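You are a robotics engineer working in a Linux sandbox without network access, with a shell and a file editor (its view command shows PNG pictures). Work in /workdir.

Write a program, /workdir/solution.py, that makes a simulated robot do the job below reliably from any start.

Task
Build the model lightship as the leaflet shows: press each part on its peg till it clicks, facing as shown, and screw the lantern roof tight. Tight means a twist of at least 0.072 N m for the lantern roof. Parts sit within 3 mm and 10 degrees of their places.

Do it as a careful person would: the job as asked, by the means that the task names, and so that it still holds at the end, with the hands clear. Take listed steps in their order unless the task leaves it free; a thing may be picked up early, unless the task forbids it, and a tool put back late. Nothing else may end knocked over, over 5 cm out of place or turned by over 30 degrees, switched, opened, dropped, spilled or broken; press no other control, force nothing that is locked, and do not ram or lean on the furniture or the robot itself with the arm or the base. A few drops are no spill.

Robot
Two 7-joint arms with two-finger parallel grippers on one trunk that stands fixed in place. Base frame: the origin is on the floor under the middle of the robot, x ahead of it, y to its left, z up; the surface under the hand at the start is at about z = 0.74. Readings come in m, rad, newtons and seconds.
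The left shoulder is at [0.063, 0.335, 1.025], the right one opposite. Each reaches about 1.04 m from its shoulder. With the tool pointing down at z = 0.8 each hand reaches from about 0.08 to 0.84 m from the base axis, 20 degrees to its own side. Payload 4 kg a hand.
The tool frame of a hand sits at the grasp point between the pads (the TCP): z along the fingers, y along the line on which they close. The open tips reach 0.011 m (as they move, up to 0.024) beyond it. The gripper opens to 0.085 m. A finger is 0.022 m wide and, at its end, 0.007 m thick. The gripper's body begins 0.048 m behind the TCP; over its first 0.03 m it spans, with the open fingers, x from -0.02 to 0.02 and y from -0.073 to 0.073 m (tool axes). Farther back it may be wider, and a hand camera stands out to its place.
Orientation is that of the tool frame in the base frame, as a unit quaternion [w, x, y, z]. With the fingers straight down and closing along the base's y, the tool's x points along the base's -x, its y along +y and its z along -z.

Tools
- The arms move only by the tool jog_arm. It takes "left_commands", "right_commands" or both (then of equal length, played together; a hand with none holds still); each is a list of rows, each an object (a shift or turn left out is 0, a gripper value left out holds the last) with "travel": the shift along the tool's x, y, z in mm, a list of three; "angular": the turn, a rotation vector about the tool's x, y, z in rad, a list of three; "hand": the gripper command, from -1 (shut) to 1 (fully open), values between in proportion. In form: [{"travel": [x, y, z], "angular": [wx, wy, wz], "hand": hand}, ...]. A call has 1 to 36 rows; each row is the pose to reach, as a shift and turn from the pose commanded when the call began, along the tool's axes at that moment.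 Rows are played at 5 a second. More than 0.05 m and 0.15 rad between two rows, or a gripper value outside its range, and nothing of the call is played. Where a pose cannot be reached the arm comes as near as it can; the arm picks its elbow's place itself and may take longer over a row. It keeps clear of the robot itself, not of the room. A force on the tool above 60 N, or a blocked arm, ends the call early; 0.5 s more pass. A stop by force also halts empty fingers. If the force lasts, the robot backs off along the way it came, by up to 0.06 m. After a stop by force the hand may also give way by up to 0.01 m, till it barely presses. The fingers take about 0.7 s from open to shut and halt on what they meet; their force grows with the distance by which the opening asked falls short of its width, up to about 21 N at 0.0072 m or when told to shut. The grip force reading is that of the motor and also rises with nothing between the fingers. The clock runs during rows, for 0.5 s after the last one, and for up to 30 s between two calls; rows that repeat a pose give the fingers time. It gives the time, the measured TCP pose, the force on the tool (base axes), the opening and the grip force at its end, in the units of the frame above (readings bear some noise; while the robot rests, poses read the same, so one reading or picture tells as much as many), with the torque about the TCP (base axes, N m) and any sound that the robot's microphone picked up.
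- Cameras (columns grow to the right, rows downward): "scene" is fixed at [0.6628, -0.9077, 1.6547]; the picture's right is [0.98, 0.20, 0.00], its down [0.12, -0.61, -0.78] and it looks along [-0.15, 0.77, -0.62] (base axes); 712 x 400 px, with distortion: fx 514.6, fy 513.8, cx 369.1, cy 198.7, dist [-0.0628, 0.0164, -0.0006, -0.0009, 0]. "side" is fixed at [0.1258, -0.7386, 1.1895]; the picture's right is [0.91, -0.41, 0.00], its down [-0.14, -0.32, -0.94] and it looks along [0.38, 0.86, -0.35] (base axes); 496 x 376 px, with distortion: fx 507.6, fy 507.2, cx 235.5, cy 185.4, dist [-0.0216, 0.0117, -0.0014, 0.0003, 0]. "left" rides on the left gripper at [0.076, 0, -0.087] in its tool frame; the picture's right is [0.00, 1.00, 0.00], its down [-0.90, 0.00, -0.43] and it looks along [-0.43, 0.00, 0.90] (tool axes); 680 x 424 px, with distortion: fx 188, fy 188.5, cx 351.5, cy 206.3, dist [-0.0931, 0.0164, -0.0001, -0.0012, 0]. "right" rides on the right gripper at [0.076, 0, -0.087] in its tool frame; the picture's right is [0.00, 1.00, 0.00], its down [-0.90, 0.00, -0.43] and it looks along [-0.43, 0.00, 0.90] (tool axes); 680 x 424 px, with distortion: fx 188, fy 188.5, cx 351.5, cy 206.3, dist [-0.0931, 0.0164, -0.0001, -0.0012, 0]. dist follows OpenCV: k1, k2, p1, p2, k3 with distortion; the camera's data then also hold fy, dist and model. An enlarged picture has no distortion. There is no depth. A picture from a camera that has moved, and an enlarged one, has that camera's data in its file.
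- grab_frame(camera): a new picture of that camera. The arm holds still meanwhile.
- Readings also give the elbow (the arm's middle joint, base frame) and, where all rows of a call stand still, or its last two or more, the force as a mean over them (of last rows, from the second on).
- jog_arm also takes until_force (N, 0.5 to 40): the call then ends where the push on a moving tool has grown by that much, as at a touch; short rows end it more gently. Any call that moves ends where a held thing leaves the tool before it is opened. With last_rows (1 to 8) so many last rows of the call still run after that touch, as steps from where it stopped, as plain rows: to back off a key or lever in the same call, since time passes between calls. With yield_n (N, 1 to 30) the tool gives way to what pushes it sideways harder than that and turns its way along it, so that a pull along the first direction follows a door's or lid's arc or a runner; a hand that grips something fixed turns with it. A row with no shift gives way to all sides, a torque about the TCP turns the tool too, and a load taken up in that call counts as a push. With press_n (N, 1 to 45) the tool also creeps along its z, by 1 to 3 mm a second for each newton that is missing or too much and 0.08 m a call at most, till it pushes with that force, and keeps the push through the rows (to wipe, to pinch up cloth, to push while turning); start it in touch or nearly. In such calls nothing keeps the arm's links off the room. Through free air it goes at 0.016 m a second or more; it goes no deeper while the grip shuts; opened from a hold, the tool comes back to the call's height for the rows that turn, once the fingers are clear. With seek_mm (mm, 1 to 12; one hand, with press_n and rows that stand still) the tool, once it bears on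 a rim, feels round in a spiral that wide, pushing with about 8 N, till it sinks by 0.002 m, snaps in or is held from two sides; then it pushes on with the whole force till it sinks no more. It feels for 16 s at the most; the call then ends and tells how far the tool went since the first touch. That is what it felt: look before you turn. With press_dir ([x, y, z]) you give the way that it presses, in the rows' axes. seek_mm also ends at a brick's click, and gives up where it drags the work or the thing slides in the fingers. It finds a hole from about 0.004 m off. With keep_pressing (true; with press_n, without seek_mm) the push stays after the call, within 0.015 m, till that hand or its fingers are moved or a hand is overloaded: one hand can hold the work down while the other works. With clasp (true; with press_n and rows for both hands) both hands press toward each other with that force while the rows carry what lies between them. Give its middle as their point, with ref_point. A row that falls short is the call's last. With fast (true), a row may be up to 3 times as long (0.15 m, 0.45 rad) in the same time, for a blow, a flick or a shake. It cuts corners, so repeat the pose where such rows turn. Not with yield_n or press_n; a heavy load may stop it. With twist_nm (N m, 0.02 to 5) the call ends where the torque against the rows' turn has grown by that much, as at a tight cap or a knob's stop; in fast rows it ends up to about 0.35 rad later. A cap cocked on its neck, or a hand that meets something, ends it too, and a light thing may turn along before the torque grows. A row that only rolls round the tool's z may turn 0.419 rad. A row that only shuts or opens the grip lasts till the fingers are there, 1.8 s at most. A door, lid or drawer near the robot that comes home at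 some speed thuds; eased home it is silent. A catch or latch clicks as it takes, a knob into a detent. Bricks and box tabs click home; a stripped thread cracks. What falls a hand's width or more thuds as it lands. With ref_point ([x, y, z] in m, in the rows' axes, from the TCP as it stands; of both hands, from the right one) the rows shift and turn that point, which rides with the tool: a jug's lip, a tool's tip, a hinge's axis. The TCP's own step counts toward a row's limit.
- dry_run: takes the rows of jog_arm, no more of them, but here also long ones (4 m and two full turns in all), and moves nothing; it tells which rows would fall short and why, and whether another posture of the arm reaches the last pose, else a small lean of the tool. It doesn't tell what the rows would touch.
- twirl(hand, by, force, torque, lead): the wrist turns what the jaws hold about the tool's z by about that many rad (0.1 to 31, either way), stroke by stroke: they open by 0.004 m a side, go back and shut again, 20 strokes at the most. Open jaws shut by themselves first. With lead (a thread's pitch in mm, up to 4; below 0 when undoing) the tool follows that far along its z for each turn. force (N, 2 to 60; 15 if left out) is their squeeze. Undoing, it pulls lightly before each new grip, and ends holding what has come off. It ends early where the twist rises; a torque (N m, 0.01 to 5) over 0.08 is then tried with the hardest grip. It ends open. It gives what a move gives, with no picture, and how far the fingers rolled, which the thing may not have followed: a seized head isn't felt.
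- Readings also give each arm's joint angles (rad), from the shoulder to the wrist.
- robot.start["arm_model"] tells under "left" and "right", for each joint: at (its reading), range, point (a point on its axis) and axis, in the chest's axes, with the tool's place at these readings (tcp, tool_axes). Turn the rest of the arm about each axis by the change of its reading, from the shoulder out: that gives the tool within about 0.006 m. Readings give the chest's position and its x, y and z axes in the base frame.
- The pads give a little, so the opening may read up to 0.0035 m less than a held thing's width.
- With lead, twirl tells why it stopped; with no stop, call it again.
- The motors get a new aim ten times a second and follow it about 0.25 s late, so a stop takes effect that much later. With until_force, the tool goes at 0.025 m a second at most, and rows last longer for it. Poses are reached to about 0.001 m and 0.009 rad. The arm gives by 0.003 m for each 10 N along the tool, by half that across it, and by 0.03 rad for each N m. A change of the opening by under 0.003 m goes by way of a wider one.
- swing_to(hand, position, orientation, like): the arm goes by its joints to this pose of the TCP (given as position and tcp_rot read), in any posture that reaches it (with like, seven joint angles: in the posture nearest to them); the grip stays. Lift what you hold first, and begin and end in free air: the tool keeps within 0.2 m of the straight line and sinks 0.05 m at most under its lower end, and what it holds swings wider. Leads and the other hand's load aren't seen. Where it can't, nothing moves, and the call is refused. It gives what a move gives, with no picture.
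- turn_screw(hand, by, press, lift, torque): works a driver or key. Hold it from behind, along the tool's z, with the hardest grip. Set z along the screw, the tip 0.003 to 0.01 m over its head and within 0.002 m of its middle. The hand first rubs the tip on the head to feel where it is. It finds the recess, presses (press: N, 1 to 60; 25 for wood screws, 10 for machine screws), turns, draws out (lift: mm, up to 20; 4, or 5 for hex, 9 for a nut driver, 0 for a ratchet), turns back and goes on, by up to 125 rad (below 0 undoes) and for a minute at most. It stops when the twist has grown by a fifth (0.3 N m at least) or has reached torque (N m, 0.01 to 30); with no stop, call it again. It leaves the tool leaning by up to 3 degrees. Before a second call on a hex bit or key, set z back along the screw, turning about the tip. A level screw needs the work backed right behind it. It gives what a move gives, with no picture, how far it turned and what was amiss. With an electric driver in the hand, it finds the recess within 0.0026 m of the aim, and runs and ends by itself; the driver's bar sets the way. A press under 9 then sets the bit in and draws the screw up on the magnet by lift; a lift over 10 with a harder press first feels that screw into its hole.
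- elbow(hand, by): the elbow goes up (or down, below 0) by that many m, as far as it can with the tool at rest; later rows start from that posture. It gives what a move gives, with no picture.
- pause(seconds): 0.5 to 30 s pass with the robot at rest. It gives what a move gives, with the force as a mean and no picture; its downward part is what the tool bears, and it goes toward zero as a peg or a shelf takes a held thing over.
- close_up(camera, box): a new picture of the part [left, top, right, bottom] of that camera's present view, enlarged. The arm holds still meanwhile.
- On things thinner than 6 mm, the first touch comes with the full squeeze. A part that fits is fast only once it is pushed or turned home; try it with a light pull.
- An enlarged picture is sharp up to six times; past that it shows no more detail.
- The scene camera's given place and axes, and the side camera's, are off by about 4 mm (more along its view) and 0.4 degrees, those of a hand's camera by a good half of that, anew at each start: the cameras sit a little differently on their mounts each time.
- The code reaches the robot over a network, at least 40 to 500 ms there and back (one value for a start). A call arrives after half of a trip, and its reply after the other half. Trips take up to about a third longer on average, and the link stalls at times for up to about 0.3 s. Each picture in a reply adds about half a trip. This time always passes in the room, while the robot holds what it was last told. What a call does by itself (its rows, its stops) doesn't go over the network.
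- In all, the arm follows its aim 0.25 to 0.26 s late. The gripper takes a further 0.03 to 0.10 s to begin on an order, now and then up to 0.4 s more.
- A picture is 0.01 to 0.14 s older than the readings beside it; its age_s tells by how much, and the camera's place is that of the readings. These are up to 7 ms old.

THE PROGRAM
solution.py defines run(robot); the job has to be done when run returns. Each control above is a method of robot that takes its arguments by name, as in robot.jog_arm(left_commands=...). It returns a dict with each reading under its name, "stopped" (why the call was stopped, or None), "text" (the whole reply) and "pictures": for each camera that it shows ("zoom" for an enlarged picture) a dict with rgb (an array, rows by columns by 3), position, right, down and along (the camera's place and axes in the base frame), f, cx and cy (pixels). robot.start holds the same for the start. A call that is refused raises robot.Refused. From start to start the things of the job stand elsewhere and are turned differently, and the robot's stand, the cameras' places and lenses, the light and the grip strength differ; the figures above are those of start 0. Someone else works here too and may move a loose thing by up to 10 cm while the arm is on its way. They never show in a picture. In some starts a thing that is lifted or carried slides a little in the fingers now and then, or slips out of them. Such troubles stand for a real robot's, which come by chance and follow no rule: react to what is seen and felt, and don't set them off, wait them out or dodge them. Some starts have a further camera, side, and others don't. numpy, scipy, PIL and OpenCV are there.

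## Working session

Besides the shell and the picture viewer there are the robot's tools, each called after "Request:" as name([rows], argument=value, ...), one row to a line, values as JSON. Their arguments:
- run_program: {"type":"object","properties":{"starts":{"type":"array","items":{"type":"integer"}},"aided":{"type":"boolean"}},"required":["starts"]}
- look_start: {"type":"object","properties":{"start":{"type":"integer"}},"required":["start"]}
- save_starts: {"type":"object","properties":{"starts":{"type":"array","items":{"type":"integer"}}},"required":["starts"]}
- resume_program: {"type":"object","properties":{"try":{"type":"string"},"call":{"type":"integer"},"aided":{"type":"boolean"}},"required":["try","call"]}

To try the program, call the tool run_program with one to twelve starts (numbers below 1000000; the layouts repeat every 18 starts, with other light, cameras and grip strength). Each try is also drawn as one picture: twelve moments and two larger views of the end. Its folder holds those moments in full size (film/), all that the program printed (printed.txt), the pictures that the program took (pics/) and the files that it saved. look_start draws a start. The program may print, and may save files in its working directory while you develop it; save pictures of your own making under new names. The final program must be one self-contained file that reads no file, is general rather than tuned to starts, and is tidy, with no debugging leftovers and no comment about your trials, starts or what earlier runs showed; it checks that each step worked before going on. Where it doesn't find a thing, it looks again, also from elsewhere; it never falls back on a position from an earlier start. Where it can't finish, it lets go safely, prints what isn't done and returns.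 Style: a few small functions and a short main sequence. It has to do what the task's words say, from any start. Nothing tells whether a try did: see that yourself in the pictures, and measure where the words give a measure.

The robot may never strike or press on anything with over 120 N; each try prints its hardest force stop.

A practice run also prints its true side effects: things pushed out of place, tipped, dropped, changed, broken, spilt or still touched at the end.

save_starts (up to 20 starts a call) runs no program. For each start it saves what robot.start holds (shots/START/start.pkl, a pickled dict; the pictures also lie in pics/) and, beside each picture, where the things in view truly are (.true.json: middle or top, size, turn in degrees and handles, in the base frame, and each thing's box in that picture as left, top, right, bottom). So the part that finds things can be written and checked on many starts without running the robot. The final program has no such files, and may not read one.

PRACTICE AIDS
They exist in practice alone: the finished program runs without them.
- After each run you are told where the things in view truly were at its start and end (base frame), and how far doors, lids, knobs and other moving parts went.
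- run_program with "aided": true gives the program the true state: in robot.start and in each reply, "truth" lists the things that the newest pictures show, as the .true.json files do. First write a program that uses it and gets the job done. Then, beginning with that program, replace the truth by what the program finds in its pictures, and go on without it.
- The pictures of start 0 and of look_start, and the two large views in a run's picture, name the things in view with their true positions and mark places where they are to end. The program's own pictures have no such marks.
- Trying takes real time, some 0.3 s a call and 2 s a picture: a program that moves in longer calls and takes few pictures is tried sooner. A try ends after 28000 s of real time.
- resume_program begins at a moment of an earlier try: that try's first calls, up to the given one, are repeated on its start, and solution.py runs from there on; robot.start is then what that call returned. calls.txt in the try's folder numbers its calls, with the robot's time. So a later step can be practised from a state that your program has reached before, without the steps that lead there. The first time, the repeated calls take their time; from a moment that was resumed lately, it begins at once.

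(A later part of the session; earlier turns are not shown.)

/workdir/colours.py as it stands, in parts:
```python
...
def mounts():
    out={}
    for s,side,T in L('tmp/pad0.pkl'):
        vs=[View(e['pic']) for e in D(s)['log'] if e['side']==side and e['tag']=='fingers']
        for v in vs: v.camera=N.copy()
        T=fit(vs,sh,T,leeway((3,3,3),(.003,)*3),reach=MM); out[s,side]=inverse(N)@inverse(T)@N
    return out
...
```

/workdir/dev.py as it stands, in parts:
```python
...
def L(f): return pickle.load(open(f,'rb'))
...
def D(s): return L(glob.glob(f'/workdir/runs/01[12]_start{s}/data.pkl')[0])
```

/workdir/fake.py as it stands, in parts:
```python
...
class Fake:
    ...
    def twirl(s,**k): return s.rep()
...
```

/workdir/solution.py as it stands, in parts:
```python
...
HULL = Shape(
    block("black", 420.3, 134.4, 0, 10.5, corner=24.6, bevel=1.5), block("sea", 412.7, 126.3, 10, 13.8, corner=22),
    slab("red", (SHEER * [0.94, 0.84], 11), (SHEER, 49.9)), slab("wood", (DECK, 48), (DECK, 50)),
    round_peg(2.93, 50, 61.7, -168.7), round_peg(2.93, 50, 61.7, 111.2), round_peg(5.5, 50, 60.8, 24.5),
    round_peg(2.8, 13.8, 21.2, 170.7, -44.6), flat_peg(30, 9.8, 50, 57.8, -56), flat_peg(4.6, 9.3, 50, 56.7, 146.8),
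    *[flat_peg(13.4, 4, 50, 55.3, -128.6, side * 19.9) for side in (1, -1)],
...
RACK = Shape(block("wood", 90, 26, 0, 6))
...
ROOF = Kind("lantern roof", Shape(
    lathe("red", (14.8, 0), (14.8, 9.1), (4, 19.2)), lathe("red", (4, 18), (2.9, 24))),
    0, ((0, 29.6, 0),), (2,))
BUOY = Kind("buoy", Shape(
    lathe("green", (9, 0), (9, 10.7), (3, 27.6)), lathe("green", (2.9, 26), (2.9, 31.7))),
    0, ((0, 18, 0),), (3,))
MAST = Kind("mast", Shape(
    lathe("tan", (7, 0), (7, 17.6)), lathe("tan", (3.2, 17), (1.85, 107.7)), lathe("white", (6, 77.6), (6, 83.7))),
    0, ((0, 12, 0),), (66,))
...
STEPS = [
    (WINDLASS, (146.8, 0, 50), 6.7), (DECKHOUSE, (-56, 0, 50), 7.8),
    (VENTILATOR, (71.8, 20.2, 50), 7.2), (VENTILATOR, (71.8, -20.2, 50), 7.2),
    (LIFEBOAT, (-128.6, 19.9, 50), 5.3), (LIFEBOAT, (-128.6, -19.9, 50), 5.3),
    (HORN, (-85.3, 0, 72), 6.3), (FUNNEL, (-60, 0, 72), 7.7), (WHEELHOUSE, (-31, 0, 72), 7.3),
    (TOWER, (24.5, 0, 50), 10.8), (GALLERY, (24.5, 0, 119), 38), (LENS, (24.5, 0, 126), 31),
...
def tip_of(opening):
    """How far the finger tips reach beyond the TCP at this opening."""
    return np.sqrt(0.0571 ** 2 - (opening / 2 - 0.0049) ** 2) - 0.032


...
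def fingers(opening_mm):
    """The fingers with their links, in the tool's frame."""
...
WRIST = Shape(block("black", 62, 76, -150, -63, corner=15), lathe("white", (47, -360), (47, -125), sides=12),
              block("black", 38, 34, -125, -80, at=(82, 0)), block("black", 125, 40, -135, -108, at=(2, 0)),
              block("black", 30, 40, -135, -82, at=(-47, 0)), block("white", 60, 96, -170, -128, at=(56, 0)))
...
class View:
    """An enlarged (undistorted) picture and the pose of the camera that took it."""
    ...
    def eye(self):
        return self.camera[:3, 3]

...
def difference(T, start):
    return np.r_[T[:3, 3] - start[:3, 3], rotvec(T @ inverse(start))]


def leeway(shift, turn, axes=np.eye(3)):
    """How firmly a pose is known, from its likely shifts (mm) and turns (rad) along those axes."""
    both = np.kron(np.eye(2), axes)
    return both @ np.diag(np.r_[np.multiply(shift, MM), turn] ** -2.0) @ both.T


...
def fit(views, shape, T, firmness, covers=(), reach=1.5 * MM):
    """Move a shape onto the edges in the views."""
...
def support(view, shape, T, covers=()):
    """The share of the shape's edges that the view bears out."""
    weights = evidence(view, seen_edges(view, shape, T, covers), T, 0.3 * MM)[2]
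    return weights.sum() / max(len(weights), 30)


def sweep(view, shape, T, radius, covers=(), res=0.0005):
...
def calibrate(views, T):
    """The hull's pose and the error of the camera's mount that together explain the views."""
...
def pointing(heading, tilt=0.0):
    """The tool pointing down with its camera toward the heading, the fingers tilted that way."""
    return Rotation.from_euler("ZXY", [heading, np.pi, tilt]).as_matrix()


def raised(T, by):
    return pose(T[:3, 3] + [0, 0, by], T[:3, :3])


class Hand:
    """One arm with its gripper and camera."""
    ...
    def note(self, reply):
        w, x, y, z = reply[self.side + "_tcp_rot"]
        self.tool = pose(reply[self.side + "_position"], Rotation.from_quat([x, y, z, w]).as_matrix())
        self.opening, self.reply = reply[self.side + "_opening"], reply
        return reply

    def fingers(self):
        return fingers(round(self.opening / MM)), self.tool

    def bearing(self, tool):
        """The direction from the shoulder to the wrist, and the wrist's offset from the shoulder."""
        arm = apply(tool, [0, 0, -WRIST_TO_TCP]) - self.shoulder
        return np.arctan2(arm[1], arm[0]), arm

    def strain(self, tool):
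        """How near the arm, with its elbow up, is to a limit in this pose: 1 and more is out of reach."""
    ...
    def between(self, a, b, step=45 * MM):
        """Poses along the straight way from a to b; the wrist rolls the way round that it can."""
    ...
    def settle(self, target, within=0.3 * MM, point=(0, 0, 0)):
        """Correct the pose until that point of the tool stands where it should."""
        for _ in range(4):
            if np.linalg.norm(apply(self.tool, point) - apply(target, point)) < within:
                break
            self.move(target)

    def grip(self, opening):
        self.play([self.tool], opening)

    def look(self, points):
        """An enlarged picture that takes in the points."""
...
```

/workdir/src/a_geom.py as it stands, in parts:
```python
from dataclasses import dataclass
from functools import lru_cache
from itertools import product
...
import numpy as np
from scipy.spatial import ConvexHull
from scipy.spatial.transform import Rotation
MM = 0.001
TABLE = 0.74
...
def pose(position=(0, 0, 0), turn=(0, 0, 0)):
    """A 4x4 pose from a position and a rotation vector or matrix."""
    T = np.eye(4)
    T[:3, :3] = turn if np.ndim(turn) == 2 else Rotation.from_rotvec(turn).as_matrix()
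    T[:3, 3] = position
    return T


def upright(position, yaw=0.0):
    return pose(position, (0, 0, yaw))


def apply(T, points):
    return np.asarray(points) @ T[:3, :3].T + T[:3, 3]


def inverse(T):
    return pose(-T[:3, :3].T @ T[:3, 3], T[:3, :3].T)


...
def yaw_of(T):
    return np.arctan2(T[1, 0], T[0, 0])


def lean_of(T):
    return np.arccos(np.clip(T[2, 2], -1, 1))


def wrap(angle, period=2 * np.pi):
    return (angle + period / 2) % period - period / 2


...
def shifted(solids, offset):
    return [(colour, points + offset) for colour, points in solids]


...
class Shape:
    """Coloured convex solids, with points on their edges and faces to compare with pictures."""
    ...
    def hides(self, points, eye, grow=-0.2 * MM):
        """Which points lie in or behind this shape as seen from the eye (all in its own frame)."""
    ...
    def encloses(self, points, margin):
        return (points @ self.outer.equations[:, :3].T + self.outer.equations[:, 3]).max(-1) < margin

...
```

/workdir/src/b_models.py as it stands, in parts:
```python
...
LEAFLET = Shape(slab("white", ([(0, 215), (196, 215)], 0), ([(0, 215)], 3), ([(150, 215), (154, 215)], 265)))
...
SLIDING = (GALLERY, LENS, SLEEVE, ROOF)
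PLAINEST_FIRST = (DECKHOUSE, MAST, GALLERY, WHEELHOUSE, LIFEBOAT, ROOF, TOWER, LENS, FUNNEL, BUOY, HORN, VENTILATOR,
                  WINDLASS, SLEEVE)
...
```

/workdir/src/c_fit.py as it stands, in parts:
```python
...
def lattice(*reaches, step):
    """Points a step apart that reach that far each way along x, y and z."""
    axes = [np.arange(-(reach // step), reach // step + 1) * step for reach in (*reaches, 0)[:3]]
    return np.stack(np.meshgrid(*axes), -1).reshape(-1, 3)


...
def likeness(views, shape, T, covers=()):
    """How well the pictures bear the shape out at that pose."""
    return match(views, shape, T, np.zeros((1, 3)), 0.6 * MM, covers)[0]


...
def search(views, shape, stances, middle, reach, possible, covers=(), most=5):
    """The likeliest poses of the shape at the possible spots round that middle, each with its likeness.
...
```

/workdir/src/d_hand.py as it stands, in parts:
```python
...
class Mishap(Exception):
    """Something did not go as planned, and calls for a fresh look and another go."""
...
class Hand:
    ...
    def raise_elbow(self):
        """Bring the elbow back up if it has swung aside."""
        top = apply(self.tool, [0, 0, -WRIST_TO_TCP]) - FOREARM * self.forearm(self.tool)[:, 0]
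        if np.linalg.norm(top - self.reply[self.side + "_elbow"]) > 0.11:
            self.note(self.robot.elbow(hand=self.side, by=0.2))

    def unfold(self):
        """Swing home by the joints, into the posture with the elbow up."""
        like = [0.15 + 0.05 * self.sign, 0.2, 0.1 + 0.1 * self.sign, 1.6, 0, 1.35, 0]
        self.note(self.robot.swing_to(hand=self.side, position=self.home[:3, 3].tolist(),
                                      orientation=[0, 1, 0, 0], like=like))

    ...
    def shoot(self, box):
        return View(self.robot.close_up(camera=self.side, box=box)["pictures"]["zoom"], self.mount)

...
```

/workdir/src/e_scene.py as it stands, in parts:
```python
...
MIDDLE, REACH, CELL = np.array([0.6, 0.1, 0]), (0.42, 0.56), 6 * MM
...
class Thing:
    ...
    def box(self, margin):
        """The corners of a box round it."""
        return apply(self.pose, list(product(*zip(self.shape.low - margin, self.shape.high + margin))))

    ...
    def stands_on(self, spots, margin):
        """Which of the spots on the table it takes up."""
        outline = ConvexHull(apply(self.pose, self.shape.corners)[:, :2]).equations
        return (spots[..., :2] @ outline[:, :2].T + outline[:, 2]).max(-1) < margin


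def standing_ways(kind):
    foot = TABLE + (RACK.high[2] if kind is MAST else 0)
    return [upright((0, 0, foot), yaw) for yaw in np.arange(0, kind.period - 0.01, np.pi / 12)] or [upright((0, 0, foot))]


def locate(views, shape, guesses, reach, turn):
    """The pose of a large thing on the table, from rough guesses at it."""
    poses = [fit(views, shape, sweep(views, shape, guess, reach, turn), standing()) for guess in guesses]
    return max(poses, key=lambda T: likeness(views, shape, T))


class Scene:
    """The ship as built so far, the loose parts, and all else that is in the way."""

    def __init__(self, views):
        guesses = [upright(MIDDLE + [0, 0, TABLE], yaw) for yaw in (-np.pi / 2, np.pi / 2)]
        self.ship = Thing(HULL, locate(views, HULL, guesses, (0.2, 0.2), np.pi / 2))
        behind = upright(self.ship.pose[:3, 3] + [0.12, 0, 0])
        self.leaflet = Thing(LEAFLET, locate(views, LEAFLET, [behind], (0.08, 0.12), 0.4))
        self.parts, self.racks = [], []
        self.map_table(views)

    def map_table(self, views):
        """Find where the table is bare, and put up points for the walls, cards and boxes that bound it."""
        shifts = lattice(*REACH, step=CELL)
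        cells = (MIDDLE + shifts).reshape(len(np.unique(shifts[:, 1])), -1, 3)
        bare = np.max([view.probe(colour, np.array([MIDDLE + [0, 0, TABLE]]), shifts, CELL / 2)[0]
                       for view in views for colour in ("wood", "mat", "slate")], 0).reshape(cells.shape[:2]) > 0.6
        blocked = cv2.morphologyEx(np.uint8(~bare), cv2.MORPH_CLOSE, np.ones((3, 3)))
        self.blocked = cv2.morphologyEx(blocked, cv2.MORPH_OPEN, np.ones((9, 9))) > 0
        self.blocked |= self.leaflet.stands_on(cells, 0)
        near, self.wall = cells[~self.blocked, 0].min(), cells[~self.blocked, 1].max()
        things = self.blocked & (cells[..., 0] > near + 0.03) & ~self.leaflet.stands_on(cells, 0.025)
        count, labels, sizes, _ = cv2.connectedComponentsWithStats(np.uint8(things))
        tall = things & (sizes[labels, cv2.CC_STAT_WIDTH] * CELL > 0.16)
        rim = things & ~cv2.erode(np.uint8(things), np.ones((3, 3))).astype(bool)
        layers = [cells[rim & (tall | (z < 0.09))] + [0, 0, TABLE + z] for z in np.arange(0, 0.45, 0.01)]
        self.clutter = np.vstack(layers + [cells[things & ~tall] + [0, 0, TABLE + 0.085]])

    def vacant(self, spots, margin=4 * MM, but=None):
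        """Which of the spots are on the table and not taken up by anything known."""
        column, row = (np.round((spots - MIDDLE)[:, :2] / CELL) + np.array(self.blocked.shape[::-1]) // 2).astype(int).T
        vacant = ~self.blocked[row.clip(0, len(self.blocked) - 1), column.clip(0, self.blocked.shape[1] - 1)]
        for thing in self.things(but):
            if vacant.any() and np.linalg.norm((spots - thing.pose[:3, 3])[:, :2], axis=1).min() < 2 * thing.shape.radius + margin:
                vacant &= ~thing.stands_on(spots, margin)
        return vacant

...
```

```bash
cd /workdir && python - <<'E'
s=open('src/e_scene.py').read()
a=s.index('class Scene:'); b=s.index('    def map_table')
s=s[:a]+'''class Scene:
    """The ship as built so far, the loose parts, and all else that is in the way."""

    def __init__(self, views):
        guesses = [upright(MIDDLE + [0, 0, TABLE], yaw) for yaw in (-np.pi / 2, np.pi / 2)]
        self.ship = Thing(HULL, locate(views, HULL, guesses, (0.2, 0.2), np.pi / 2))
        behind = upright(self.ship.pose[:3, 3] + [0.12, 0, 0])
        self.leaflet = Thing(LEAFLET, locate(views, LEAFLET, [behind], (0.08, 0.12), 0.4))
        self.steps, self.parts, self.racks, self.false_finds = list(STEPS), [], [], []
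        self.map_table(views)
        self.find_parts(views)

'''+s[b:]
a=s.index('    def vacant')
s=s[:a]+'''    def find_ship(self, views):
        self.ship.pose = locate(views, self.ship.shape, [self.ship.pose], (0.12, 0.12), 0.8)

    def find_parts(self, views):
        """Search the views afresh for all the parts that are still to be mounted."""
        self.parts = []
        for kind in PLAINEST_FIRST:
            count = sum(kind is wanted for wanted, _ in self.steps)
            found = search(views, kind.shape, standing_ways(kind), MIDDLE, REACH, self.vacant, most=count + 2) if count else []
            wrong = [spot for other, spot in self.false_finds if other is kind]
            found = [T for score, T in found if score > 0.15 and all(np.linalg.norm(T[:3, 3] - w) > 0.01 for w in wrong)]
            self.parts += [Thing(kind.shape, T, kind) for T in found[:count]]
        masts = [part.pose[:3, 3] for part in self.loose(MAST)]
        if len(masts) == 2 and not self.racks:
            (x, y, _), (dx, dy, _) = np.mean(masts, 0), masts[1] - masts[0]
            self.racks = [Thing(RACK, upright((x, y, TABLE), np.arctan2(dy, dx)))]

    def loose(self, kind):
        return [part for part in self.parts if part.kind is kind]

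    def vacant(self, spots, margin=4 * MM, but=None):
        """Which of the spots are on the table and not taken up by anything known."""
        column, row = (np.round((spots - MIDDLE)[:, :2] / CELL) + np.array(self.blocked.shape[::-1]) // 2).astype(int).T
        vacant = ~self.blocked[row.clip(0, len(self.blocked) - 1), column.clip(0, self.blocked.shape[1] - 1)]
        for thing in self.things(but):
            if vacant.any() and np.linalg.norm((spots - thing.pose[:3, 3])[:, :2], axis=1).min() < 2 * thing.shape.radius + margin:
                vacant &= ~thing.stands_on(spots, margin)
        return vacant

    def free_spot(self, near, but):
        """A roomy spot on the table near that one."""
        spots = near + lattice(0.15, 0.2, step=0.01)
        taken = cKDTree(self.obstacles(but)[:, :2]).query(spots[:, :2])[0]
        merit = np.minimum(taken, 0.08) - 0.15 * np.linalg.norm(spots - near, axis=1)
        merit -= sum(~self.vacant(spots + [dx, 0, 0], but=but) for dx in (-0.06, 0))
        return spots[merit.argmax()]

    def things(self, but=None):
        return [thing for thing in [self.ship, self.leaflet, *self.parts] if thing is not but]

    def obstacles(self, but=None):
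        points = np.vstack([self.clutter] + [thing.points() for thing in self.things(but) + self.racks])
        return points[np.unique((points / (3 * MM)).round() @ [1e6, 1e3, 1], return_index=True)[1]]

    def covers(self, but=None):
        return [(thing.shape, thing.pose) for thing in self.things(but)]

    def skyline(self, but=None):
        """The height that clears everything that somebody might have moved."""
        return max(thing.pose[2, 3] + thing.shape.high[2] for thing in [self.ship, *self.parts] if thing is not but)

    def seat(self):
        """Where the next part belongs."""
        return self.ship.pose @ pose(np.multiply(self.steps[0][1], MM))

    def peg(self):
        """The peg for the next part, in the frame of its seat."""
        solids = shifted(self.ship.shape.solids, -np.array(self.steps[0][1]))
        return Shape(*[(colour, points) for colour, points in solids if colour == "grey"
                       and np.linalg.norm(points[:, :2].mean(0)) < 3 and points[:, 2].max() > 3])

    def build(self, part):
        self.parts.remove(part)
        self.ship.shape = Shape(*self.ship.shape.solids, *shifted(part.shape.solids, self.steps.pop(0)[1]))
'''
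open('src/e_scene.py','w').write(s)
s=open('src/a_geom.py').read().replace('from scipy.spatial import ConvexHull','from scipy.spatial import ConvexHull, cKDTree'); open('src/a_geom.py','w').write(s)
E
cat > src/f_plan.py <<'E'


# ---------------------------------------------------------------- choosing grips and ways

@dataclass(eq=False)
class Grasp:
    """A way to hold a part: the tool's pose in the part's frame."""
    hand: Hand
    tool: np.ndarray
    width: float
    opening: float
    cost: float


@dataclass(eq=False)
class Move:
    """A part's way from one pose to another in one grasp."""
    cost: float = np.inf
    part: Thing = None
    grasp: Grasp = None
    start: np.ndarray = None
    goal: np.ndarray = None
    final: bool = True


def grasps(kind, hands, tilts):
    for hand, (rank, (closing, width, middle)), side, height, tilt, spare in product(
            hands, enumerate(kind.grips), (90, -90) if kind.period else (90,), kind.heights, tilts, (14, 7)):
        turn = pointing(np.radians(closing + side), tilt)
        tip = turn @ [8 * np.sin(tilt), 0, 5] + middle * upright((0, 0, 0), np.radians(closing))[:3, 0]
        tip[2] = height + 11 * abs(np.sin(tilt))
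        cost = 3 * rank + 12 * abs(tilt) + 0.1 * (height - kind.heights[0]) + 0.2 * (14 - spare)
        yield Grasp(hand, pose(tip * MM - turn[:, 2] * tip_of(width * MM), turn), width * MM, (width + spare) * MM, cost)


def alike(kind, T):
    """The poses in which the part stands just as it does at T."""
    return [T @ pose(turn=(0, 0, yaw)) for yaw in np.arange(0, 6.28, kind.period or np.pi / 12)]


def room(tool, opening, points):
    """How far the hand, in this pose, keeps from the points."""
    local = apply(inverse(tool), points)
    local = local[(np.abs(local[:, :2]) < 0.13).all(1) & (local[:, 2] < 0.05)]
    return min(fingers(round(opening / MM)).gap(local), WRIST.gap(local))


def screened(tool, spot, points):
    """Whether any of the points stands between the camera and the spot."""
    sight = (tool @ CAMERA)[:3, 3] - spot
    shares = ((points - spot) @ sight / (sight @ sight)).clip(0.2, 1)
    return (np.linalg.norm(points - spot - shares[:, None] * sight, axis=1) < 9 * MM).any()


def best_stance(grasp, poses, points):
    """Of the part's poses, the one at which this grasp is easiest, and its cost."""
    strains = [max(grasp.hand.strain(raised(T @ grasp.tool, z)) for z in (0, 0.06)) for T in poses]
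    points = points[(points[:, 2] > poses[0][2, 3] + MM) & (np.abs(points[:, :2] - poses[0][:2, 3]) < 0.35).all(1)]
    best = np.inf, None
    for i in np.argsort(strains):
        tool = poses[i] @ grasp.tool
        cost = 3 * strains[i] ** 8 + 0.3 * abs(wrap(yaw_of(tool) - grasp.hand.bearing(tool)[0]))
        if strains[i] < 1 and cost < best[0]:
            gap = min(room(raised(tool, z), grasp.opening, points) for z in (0, 15 * MM, 40 * MM))
            cost += max(0, 9 - gap / MM) ** 2 * 0.2 if gap > MM else np.inf
            cost += 1.5 * screened(raised(tool, 0.05), poses[i][:3, 3], points)
            best = min(best, (cost, poses[i]), key=itemgetter(0))
    return best


def plan_move(hands, part, start, goals, points, tilts=range(-40, 41, 8)):
    """The cheapest way to take a part from the start to one of the goals."""
    best = Move()
    for grasp in sorted(grasps(part.kind, hands, np.radians(tilts)), key=attrgetter("cost")):
        if grasp.cost >= best.cost:
            break
        pick = best_stance(grasp, alike(part.kind, start), points)
        if grasp.cost + pick[0] < best.cost:
            place = best_stance(grasp, goals, points)
            best = min(best, Move(grasp.cost + pick[0] + place[0], part, grasp, pick[1], place[1]), key=attrgetter("cost"))
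    return best


def plan(hands, scene, part):
    """The part's next move: onto the ship, or first to a handier spot on the table."""
    points, seats = scene.obstacles(part), alike(part.kind, scene.seat())
    tilts = [0] if part.kind is ROOF else range(-40, 41, 8)
    direct = plan_move(hands, part, part.pose, seats, points, tilts)
    if direct.cost < 9:
        return direct
    spot = scene.free_spot(np.array([0.36, 0, TABLE]), part)
    stops = [upright(spot, yaw) for yaw in np.arange(0, part.kind.period or 0.1, np.pi / 6)]
    onward = [plan_move(hands, part, stop, seats, points, tilts).cost for stop in stops]
    goals = [T for stop, cost in zip(stops, onward) if cost < min(onward) + 1 for T in alike(part.kind, stop)]
    relay = plan_move(hands, part, part.pose, goals, points) if goals else Move()
    relay.cost, relay.final = relay.cost + min(onward) + 4, False
    return min(direct, relay, key=attrgetter("cost"))


def clear(hand, tool, points):
    """Whether the arm reaches that pose, with the hand and its load clear of the points."""
    if hand.part and hand.part.shape.encloses(apply(inverse(tool @ hand.held), points), 8 * MM).any():
        return False
    return hand.strain(tool) < 1.03 and room(tool, hand.opening, points) > 8 * MM


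def travel(hand, scene, target, opening=None):
    """Go to the target over everything that is in the way."""
    body = hand.fingers()[0].corners
    body = np.vstack([body, apply(hand.held, hand.part.shape.corners)]) if hand.part else body
    points, floor = scene.obstacles(hand.part), scene.skyline(hand.part) + 12 * MM
    inside = pose([0.42, (hand.tool[1, 3] + target[1, 3]) / 2, 0], pointing(hand.bearing(target)[0]))
    for stops, height in product(([], [inside]), floor + np.arange(0, 0.17, 0.02)):
        way = [raised(T, max(0, height - apply(T, body)[:, 2].min())) for T in [hand.tool, *stops, target]]
        poses = [T for a, b in zip(way, way[1:]) for T in hand.between(a, b, 20 * MM)]
        if all(clear(hand, T, points[points[:, 2] > height - 12 * MM]) for T in poses[:-1]):
            break
    else:
        print("no clear way")  #D
        way = [raised(T, max(0, floor - apply(T, body)[:, 2].min())) for T in [hand.tool, inside, target]]
    if hand.move(*way, target, opening=opening):
        raise Mishap(f"the {hand.side} arm was stopped on its way")
    hand.raise_elbow()


def park(hands, scene):
    for hand in hands:
        if np.linalg.norm(difference(hand.tool, hand.home)) > 0.05:
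            travel(hand, scene, hand.home)
E
cat > src/g_look.py <<'E'


# ---------------------------------------------------------------- looking

STATIONS = [(0.28, 0), (0.43, 0), (0.57, 0.05), (0.69, 0.2)]


def survey(hands, aside=0.0):
    """Pictures of the whole table from above; the first round also calibrates the cameras."""
    views = []
    for hand, lanes in zip(hands, ((0.34, 0.1), (-0.2,))):
        pictures, pads, fresh = [], [], np.allclose(hand.mount, np.eye(4))
        for (turn, y), k in product(zip((1, -1), lanes), range(len(STATIONS))):
            x, tilt = STATIONS[::turn][k]
            if hand.move(pose([x - abs(aside), y + aside, 1.06], pointing(0, tilt))):
                raise Mishap(f"the {hand.side} arm was stopped on its way")
            pictures.append(hand.shoot([216, 40, 488, 210]))
            if fresh and turn == 1 and k > 1:
                pads.append(hand.shoot([251, 215, 451, 340]))
        if fresh:
            hand.calibrate(pads)
        for view in pictures:
            view.camera = view.given @ hand.mount
        views += pictures
        hand.move(hand.home)
        hand.raise_elbow()
    return views


def look_again(hands, scene, aside):
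    """Find the ship and the loose parts afresh."""
    park(hands, scene)
    views = survey(hands, aside)
    scene.find_ship(views)
    scene.find_parts(views)
    trace("scene", scene=scene)  #D


def over(part, grasp):
    """The pose from which to look at a part before taking it and after letting it go."""
    tool = part.pose @ grasp.tool
    return raised(tool, max(50 * MM, part.pose[2, 3] + part.shape.high[2] - tool[2, 3] + 35 * MM))


def sight_part(hand, scene, part):
    """Take a close look at a loose part and correct its pose."""
    kind, covers = part.kind, [hand.fingers(), *scene.covers(part)]
    view = hand.look(part.box(15 * MM))
    stances = [upright((0, 0, part.pose[2, 3]), yaw_of(T)) for T in standing_ways(kind)]
    found = search([view], kind.shape, stances, part.pose[:3, 3] * [1, 1, 0], (0, 0), partial(scene.vacant, but=part), covers, 2)
    trace("pre", hand=hand, view=view, part=part, found=found)  #D
    if not found or found[0][0] < 0.2:
        scene.false_finds.append((kind, part.pose[:3, 3]))
        raise Mishap(f"the {kind.name} is not where it was")
    part.pose = min(alike(kind, found[0][1]) if kind.period else [pose(found[0][1][:3, 3], part.pose[:3, :3])],
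                    key=lambda T: np.linalg.norm(difference(T, part.pose)))


def sight_load(hand, view):
    """Correct the pose of the held part."""
    part, covers = hand.part, [hand.fingers()]
    axes = upright((0, 0, 0), yaw_of(hand.tool))[:3, :3]
    T = sweep([view], part.shape, part.pose, (4 * MM, MM), 0.1 * bool(part.kind.period), covers, axes)
    T = fit([view], part.shape, T, leeway((1, 1, 0.02), (0.002, 0.002, 0.05 if part.kind.period else 1e-4), axes), covers, MM)
    trace("load", hand=hand, view=view, part=part, T=T, covers=covers)  #D
    hand.held, part.pose = inverse(hand.tool) @ T, T


def sight_ship(hand, scene, view, covers):
    """Correct the pose of the ship, going by the next peg above all."""
    ship, firmness = scene.ship, leeway((2, 2, 0.02), (1e-4, 1e-4, 0.003))
    before = scene.seat()  #D
    ship.pose = fit([view], ship.shape, sweep([view], ship.shape, ship.pose, (6 * MM, 6 * MM), 0, covers), firmness, covers, MM)
    seat = scene.seat()
    peg = fit([view], scene.peg(), seat, leeway((0.3, 0.3, 0.02), (1e-4,) * 3), [*covers, (ship.shape, ship.pose)], 0.8 * MM)
    trace("ship", hand=hand, view=view, scene=scene, before=before, peg=peg, covers=covers)  #D
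    ship.pose = peg @ inverse(seat) @ ship.pose
E
cat > src/h_work.py <<'E'


# ---------------------------------------------------------------- handling parts

# Where to try a part on its peg, in mm toward the camera and across: the camera judges the first less well.
TRIALS = [(0, 0), (0, 0), (0.7, 0), (-0.7, 0), (0, 0.5), (0, -0.5), (1.4, 0), (-1.4, 0)]


def pick_up(hand, part, grasp):
    tool = part.pose @ grasp.tool
    hand.grasp = grasp
    if hand.move(raised(tool, 0.03), tool, step=5 * MM, until_force=5):
        raise Mishap(f"the fingers met something beside the {part.kind.name}")
    hand.settle(tool, within=0.7 * MM)
    hand.grip(0)
    trace("grip", hand=hand, tool=tool)  #D
    if abs(hand.opening - grasp.width) > 4 * MM:
        raise Mishap(f"the fingers missed the {part.kind.name}")
    view = hand.look(part.box(5 * MM))
    hand.part, hand.held = part, inverse(hand.tool) @ part.pose
    sight_load(hand, view)
    hand.move(raised(hand.tool, 0.02), step=10 * MM)


def let_go(hand):
    """Open the fingers and draw them off upward."""
    grasp, hand.part, hand.grasp = hand.grasp, None, None
    hand.grip(grasp.opening)
    hand.move(raised(hand.tool, 0.05), step=15 * MM)


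def set_down(hand, scene, goal):
    """Stand the held part on the table."""
    travel(hand, scene, raised(goal, 0.015) @ inverse(hand.held))
    hand.move(raised(goal, -0.006) @ inverse(hand.held), step=1.5 * MM, until_force=3)
    hand.part.pose = upright([*hand.part.pose[:2, 3], TABLE], yaw_of(hand.part.pose))
    let_go(hand)


def viewpoint(hand, scene, goal):
    """A pose over the seat from which both the held part and its peg can be seen."""
    peg, points = scene.peg(), scene.obstacles(hand.part)
    top = apply(goal, [[0, 0, peg.high[2]]])
    back = -upright((0, 0, 0), yaw_of(goal @ inverse(hand.held)))[:3, 0]
    poses = [raised(pose(back * behind * MM) @ goal, peg.high[2] + rise * MM)
             for rise, behind in ((20, 0), (32, 0), (32, 15), (45, 30))]
    for T in poses:
        tool = T @ inverse(hand.held)
        if not hand.part.shape.hides(apply(inverse(T), top), (inverse(T) @ tool @ CAMERA)[:3, 3], 3 * MM)[0]:
            if T is poses[0] or clear(hand, tool, points):
                return tool
    return poses[0] @ inverse(hand.held)


def aim(hand, scene, spin):
    """Look at the held part and its peg together; returns the part's goal."""
    part = hand.part
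    view = hand.look(np.vstack([part.box(4 * MM), Thing(scene.peg(), scene.seat()).box(12 * MM)]))
    sight_load(hand, view)
    sight_ship(hand, scene, view, [hand.fingers(), (part.shape, part.pose)])
    return scene.seat() @ spin


def push_down(hand, goal, depth, force, step):
    """Lower the held part to that height over its goal, or till it bears; returns the height that it got to."""
    hand.move(raised(goal, depth) @ inverse(hand.held), step=step, until_force=force)
    trace("push", hand=hand, goal=goal, force=force)  #D
    return hand.part.pose[2, 3] - goal[2, 3]


def thread_on(hand, goal, length):
    """Get the held part's hole over a peg of that length."""
    ahead = upright((0, 0, 0), yaw_of(hand.tool))[:3, :2]
    for trial in TRIALS:
        spot = pose(ahead @ trial * MM) @ goal
        above = raised(spot, length + 1.5 * MM) @ inverse(hand.held)
        hand.move(pose([*above[:2, 3], max(above[2, 3], hand.tool[2, 3])], above[:3, :3]), above, step=12 * MM)
        hand.settle(above, hand.held[:3, 3])
        trace("above", hand=hand, goal=goal, trial=trial)  #D
        if push_down(hand, spot, length - 6 * MM, 4 if hand.part.kind in SLIDING else 7, 0.8 * MM) < length - 2.5 * MM:
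            return
        hand.move(raised(hand.tool, 2 * MM))
    raise Mishap(f"the {hand.part.kind.name} does not go on its peg")


def press_home(hand, goal):
    """Push the part down its peg till it clicks, or bears if it is one that only slides on."""
    sliding = hand.part.kind in SLIDING
    for force in (5, 8, 11) if sliding else (10, 15, 22):
        if "snap" in hand.heard and not sliding:
            return
        line = pose([*hand.part.pose[:2, 3], goal[2, 3]], hand.part.pose[:3, :3])
        if push_down(hand, line, -8 * MM, force, MM) < 2 * MM and sliding:
            return
    if "snap" not in hand.heard:
        raise Mishap(f"the {hand.part.kind.name} does not go home")


def screw_tight(hand):
    hand.part = None
    for _ in range(5):
        hand.note(hand.robot.twirl(hand=hand.side, by=4 * np.pi, force=15, torque=0.09, lead=1.0))
        trace("twirl", hand=hand)  #D
        if hand.reply["stopped"]:
            return
    raise Mishap("the lantern roof does not get tight")


def check_seated(hand, scene, part):
    covers = [hand.fingers()]
    view = hand.look(Thing(part.shape, scene.seat()).box(15 * MM))
    whole = Shape(*scene.ship.shape.solids, *shifted(part.shape.solids, scene.steps[0][1]))
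    ship = sweep([view], whole, scene.ship.pose, (5 * MM, 5 * MM), 0, covers)
    scene.ship.pose = fit([view], whole, ship, leeway((2, 2, 0.02), (1e-4, 1e-4, 0.003)), covers, MM)
    trace("after", hand=hand, view=view, scene=scene, part=part, covers=covers)  #D


def mount(hand, scene, spin):
    """Fit the held part to the ship, turned on its seat by a spin that leaves it looking the same."""
    part = hand.part
    travel(hand, scene, viewpoint(hand, scene, scene.seat() @ spin))
    goal = aim(hand, scene, spin)
    hand.heard = ""
    thread_on(hand, goal, scene.peg().high[2])
    if part.kind is ROOF:
        push_down(hand, goal, -3 * MM, 4, MM)
        screw_tight(hand)
    else:
        press_home(hand, goal)
    let_go(hand)
    check_seated(hand, scene, part)
    scene.build(part)


def advance(hands, scene):
    """Make one move toward getting the next part mounted."""
    kind = scene.steps[0][0]
    move = min([Move()] + [plan(hands, scene, part) for part in scene.loose(kind)], key=attrgetter("cost"))
    trace("plan", move=move, scene=scene)  #D
    if not move.part:
        raise Mishap(f"no {kind.name} is in sight and in reach")
    part, hand = move.part, move.grasp.hand
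    park([other for other in hands if other is not hand], scene)
    part.pose = move.start
    travel(hand, scene, over(part, move.grasp), move.grasp.opening)
    sight_part(hand, scene, part)
    if np.linalg.norm(difference(part.pose, move.start) / np.repeat([5 * MM, 0.2], 3)) > 1:
        return
    pick_up(hand, part, move.grasp)
    if move.final:
        mount(hand, scene, inverse(scene.seat()) @ move.goal)
    else:
        set_down(hand, scene, move.goal)


def free_hands(hands, scene):
    """Put down whatever the hands still hold, and draw them off."""
    for hand in hands:
        if hand.part and hand.opening > 2 * MM:
            spot = scene.free_spot(np.array([0.36, 0.12 * hand.sign, TABLE]), hand.part)
            stances = [upright(spot, yaw) for yaw in np.arange(0, 6.28, np.pi / 12)]
            set_down(hand, scene, best_stance(hand.grasp, stances, scene.obstacles(hand.part))[1])
        elif hand.grasp:
            let_go(hand)
E
cat > src/z_main.py <<'E'


# ---------------------------------------------------------------- the job

def build(hands, scene):
    """Work through the leaflet's steps, looking afresh after each mishap."""
    goes = 0
    while scene.steps and goes < 8:
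        left = len(scene.steps)
        checkpoint(hands, scene, goes)  #D
        try:
            advance(hands, scene)
        except Mishap as mishap:
            print(mishap)
            trace("mishap", hands=hands, scene=scene)  #D
            free_hands(hands, scene)
            look_again(hands, scene, 0.02 * (goes % 3 - 1))
        goes = goes + 1 if len(scene.steps) == left else 0


def run(robot):
    hands = [Hand(robot, "left"), Hand(robot, "right")]
    for hand in reversed(hands):
        hand.unfold()
    scene = Scene(survey(hands))
    trace("scene", scene=scene)  #D
    build(hands, scene)
    park(hands, scene)
    if scene.steps:
        print("not mounted:", ", ".join(kind.name for kind, _ in scene.steps))
E
sed -i 's/from functools import lru_cache/from functools import lru_cache, partial/' src/a_geom.py
cat > harness.py <<'E'


# ---- development harness
import pickle, time, traceback, os, json, sys
TRACE=[]; CALLS=[]; CTX={'n0':0}
KINDS={k.name:k for k,_ in STEPS}
def mm(x): return '['+' '.join('%.1f'%v for v in np.ravel(x)*1e3)+']'
def deg(a): return '%.1f'%np.degrees(a)
class Proxy:
    def __init__(s,r): s.r=r; s.start=r.start; s.Refused=r.Refused
    def __getattr__(s,name):
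        def call(**kw):
            try: rep=getattr(s.r,name)(**kw)
            except s.Refused as e: CALLS.append((name,kw,{'refused':str(e)})); print('REFUSED',name,e); raise
            CALLS.append((name,kw,rep)); CTX['t']=rep.get('t',CTX.get('t'))
            if rep.get('truth'): CTX['truth']=rep['truth']
            odd={k:v for k,v in rep.items() if not k.startswith(('left_','right_','chest','stopped in row','hardest','stops so')) and k not in('t','text','stopped','truth','pictures') and v!='snap'}
            st=rep.get('stopped')
            if st and 'as was asked' in st: st=None
            if (odd or st) and name!='twirl': print('   !',ncall(),name,st or '',odd or '')
            return rep
        return call
def ncall(): return CTX['n0']+len(CALLS)
def pack(scene):
    return dict(ship=scene.ship.pose,leaflet=scene.leaflet.pose,done=len(STEPS)-len(scene.steps),parts=[(p.kind.name,p.pose) for p in scene.parts],racks=[r.pose for r in scene.racks],blocked=scene.blocked,clutter=scene.clutter,wall=scene.wall)
def built(n): return Shape(*HULL.solids,*[s for k,p in STEPS[:n] for s in shifted(k.shape.solids,p)])
def unpack(d):
    s=Scene.__new__(Scene); s.ship=Thing(built(d['done']),d['ship']); s.leaflet=Thing(LEAFLET,d['leaflet']); s.steps=list(STEPS[d['done']:]); s.false_finds=[]
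    s.parts=[Thing(KINDS[n].shape,T,KINDS[n]) for n,T in d['parts']]; s.racks=[Thing(RACK,T) for T in d['racks']]; s.blocked,s.clutter,s.wall=d['blocked'],d['clutter'],d['wall']
    return s
def checkpoint(hands,scene,goes):
    n=len(STEPS)-len(scene.steps)
    TRACE.append(dict(tag='state',call=ncall(),scene=pack(scene),hands=[(h.mount,h.bias) for h in hands],goes=goes))
    if n>=CTX.get('stop',99): raise KeyboardInterrupt
def true_of(kind,T):
    c=[t for t in CTX.get('truth',[]) if t['name'].endswith(kind.name)]
    if not c: return ''
    m=apply(T,kind.shape.middle); t=min(c,key=lambda t:np.linalg.norm(t['centre'][:2]-m[:2]))
    return ' vs true '+mm(m-t['centre'])+(' '+deg(wrap(yaw_of(T)-np.radians(t['yaw']),kind.period)) if kind.period else '')
def trace(tag,**k):
    h=k.get('hand'); v=k.get('view'); e=dict(tag=tag,call=ncall()); o=None
    if h is not None:
        e.update(side=h.side,tool=h.tool,opening=h.opening,mount=h.mount,held=h.held,t=h.reply['t']); ax=upright((0,0,0),yaw_of(h.tool))[:3,:3]
        F=h.reply[h.side+'_wrist_force']
    if v is not None: e['view']=max(i for i,c in enumerate(CALLS) if c[0]=='close_up')
    if 'part' in k: p=k['part']; e.update(kind=p.kind.name,pose=p.pose)
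    if 'scene' in k: sc=k['scene']; e.update(ship=sc.ship.pose,done=len(STEPS)-len(sc.steps))
    if tag=='scene':
        e['scene']=pack(sc); want=[kk.name for kk,_ in sc.steps]
        for p in sc.parts: want.remove(p.kind.name)
        o=f"ship {mm(sc.ship.pose[:2,3])} {deg(yaw_of(sc.ship.pose))} missing {want} t {CTX['t']} real {time.time()-CTX['t0']:.0f}"
    elif tag=='plan':
        m=k['move']; g=m.grasp; n=len(STEPS)-len(sc.steps)
        print(f'== {n} {sc.steps[0][0].name} call {ncall()} t {CTX.get("t")}',*([] if g is None else [g.hand.side,'final' if m.final else 'RELAY',f'cost {m.cost:.1f} tilt {deg(np.pi-lean_of(g.tool))} w {mm([g.width,g.opening])} head',deg(yaw_of(m.start@g.tool)),deg(yaw_of(m.goal@g.tool)),'at',mm(m.start[:2,3])]))
        if g: e.update(grasp=g.tool,start=m.start,goal=m.goal,final=m.final)
    elif tag=='pre':
        f=e['found']=k['found']; o=' '.join('%.2f'%s for s,_ in f)+(f" d {mm((f[0][1]-p.pose)[:2,3])} {deg(wrap(yaw_of(f[0][1])-yaw_of(p.pose),p.kind.period or 1e-6))}{true_of(p.kind,f[0][1])}" if f else '')
    elif tag=='grip': o=f"{mm(h.opening)} off {mm(difference(h.tool,k['tool'])[:3]@ax)} F {F}"
    elif tag=='load':
        T=e['T']=k['T']; o=f"d {mm((T-p.pose)[:3,3]@ax)} {mm(difference(T,p.pose)[3:]@ax)} like {likeness([v],p.shape,T,k['covers']):.2f} open {mm(h.opening)}{true_of(p.kind,T)}"
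    elif tag=='ship':
        e['peg']=k['peg']; cov=k['covers']
        o=f"d {mm((sc.seat()-k['before'])[:2,3])} like {likeness([v],sc.ship.shape,sc.ship.pose,cov):.2f} peg {mm((k['peg']-sc.seat())[:3,3]@ax)} sup {support(v,sc.peg(),k['peg'],cov+[(sc.ship.shape,sc.ship.pose)]):.2f}"
    elif tag in('above','push'):
        e.update(goal=k['goal'],pose=h.part.pose,F=F); o=f"{k.get('trial',k.get('force'))} {mm((h.part.pose-k['goal'])[:3,3]@ax)} F {F} {'' if h.reply['stopped'] or tag=='above' else 'free'} {h.heard}"
    elif tag=='twirl': o=f"{h.reply['text'][:200]!r} z {mm(h.tool[2,3]-TABLE)} M {h.reply[h.side+'_moment']} {({a:b for a,b in h.reply.items() if a in('fingers rolled','strokes','heard','stopped')})}"
    elif tag=='after':
        cov=k['covers']+[(sc.ship.shape,sc.ship.pose)]; T=fit([v],p.shape,sweep([v],p.shape,sc.seat(),(1e-4,1e-4,8*MM),0,cov),leeway((.1,.1,2),(1e-4,1e-4,.1)),cov,MM)
        o=f"like {likeness([v],p.shape,sc.seat(),cov):.2f} dz {mm((T-sc.seat())[2,3])} {likeness([v],p.shape,T,cov):.2f}{true_of(p.kind,sc.seat())}"
    TRACE.append(e)
    if o is not None: print('  ',tag,o)
    if tag=='mishap' and CTX.get('halt'): raise KeyboardInterrupt
_run=run
def run(robot):
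    CTX['t0']=time.time(); robot=Proxy(robot)
    try:
        if os.path.exists('/workdir/cfg.json'): CTX.update(json.load(open('/workdir/cfg.json')))
        if robot.start.get('t',1)>0:
            d=pickle.load(open(f"/workdir/runs/{CTX['try']}/trace.pkl",'rb')); st=[e for e in d['trace'] if e['tag']=='state' and e['call']==CTX['call']][0]
            CTX['n0']=st['call']; now=robot.pause(seconds=0.5); robot.start={**d['start'],**{k:v for k,v in now.items() if k!='pictures'}}
            hands=[Hand(robot,'left'),Hand(robot,'right')]
            for h,(m,b) in zip(hands,st['hands']): h.mount,h.bias=m,b
            scene=unpack(st['scene'])
            if 'exp' in CTX: exec(open(CTX['exp']).read(),globals()); experiment(robot,hands,scene)
            else: build(hands,scene); park(hands,scene)
        else: _run(robot)
    except KeyboardInterrupt: print('halted')
    except Exception: print(traceback.format_exc())
    pickle.dump(dict(trace=TRACE,calls=CALLS,start=dict(robot.start)),open('trace.pkl','wb')); print('calls',ncall(),'t',CTX.get('t'),'real',round(time.time()-CTX['t0']))
E
cat > mk.sh <<'E'
cd /workdir; cat src/*.py harness.py > solution.py; echo "${1:-{\}}" > cfg.json; cat cfg.json; python -c "import solution"
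E
bash mk.sh '{"halt":1}'
cat > tsearch.py <<'E'
exec(open('dev.py').read())
M=L('tmp/mounts.pkl'); poses=L('tmp/poses.pkl')
for s in map(int,sys.argv[1:]):
    vs=[View(e['pic'],M[s,e['side']]) for e in D(s)['log'] if e['tag']=='survey']
    t0=time.time(); sc=Scene(vs); out=f'{s}'
    for k in PLAINEST_FIRST:
        n=sum(kk is k for kk,_ in STEPS); P=sc.loose(k); tr=[T for nm,T in poses[s] if nm.endswith(k.name)]
        if len(P)<n: out+=f' MISSING {k.name}'
        for p in P:
            d=[np.linalg.norm((p.pose-t)[:2,3]) for t in tr]
            if len(tr)<n: continue
            dy=np.degrees(wrap(yaw_of(p.pose)-yaw_of(tr[np.argmin(d)]),k.period)) if k.period else 0
            if min(d)>.0035 or abs(dy)>10: out+=f' {k.name}({min(d)*1e3:.0f}mm,{dy:.0f})'
    print(out,'masts',np.linalg.norm(np.diff([p.pose[:2,3] for p in sc.loose(MAST)],axis=0)).round(3),'buoy',[p.pose[:2,3] for p in sc.loose(BUOY)],f'{time.time()-t0:.0f}s',flush=True)
    pickle.dump(dict(ship=sc.ship.pose,leaflet=sc.leaflet.pose,done=0,parts=[(p.kind.name,p.pose) for p in sc.parts],racks=[r.pose for r in sc.racks],blocked=sc.blocked,clutter=sc.clutter,wall=sc.wall),open(f'tmp/found{s}.pkl','wb'))
E
export OMP_NUM_THREADS=1 OPENBLAS_NUM_THREADS=1; (python tsearch.py 0 3 > tmp/a.txt 2>&1 &  python tsearch.py 8 5 > tmp/b.txt 2>&1; wait); cat tmp/a.txt tmp/b.txt
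```

```text
{"halt":1}
0 masts 0.064 buoy [array([ 0.41 , -0.196])] 112s
3 masts 0.064 buoy [array([ 0.578, -0.304])] 99s
8 masts 0.064 buoy [array([ 0.4  , -0.145])] 106s
5 MISSING funnel masts 0.064 buoy [array([ 0.477, -0.108])] 104s
```

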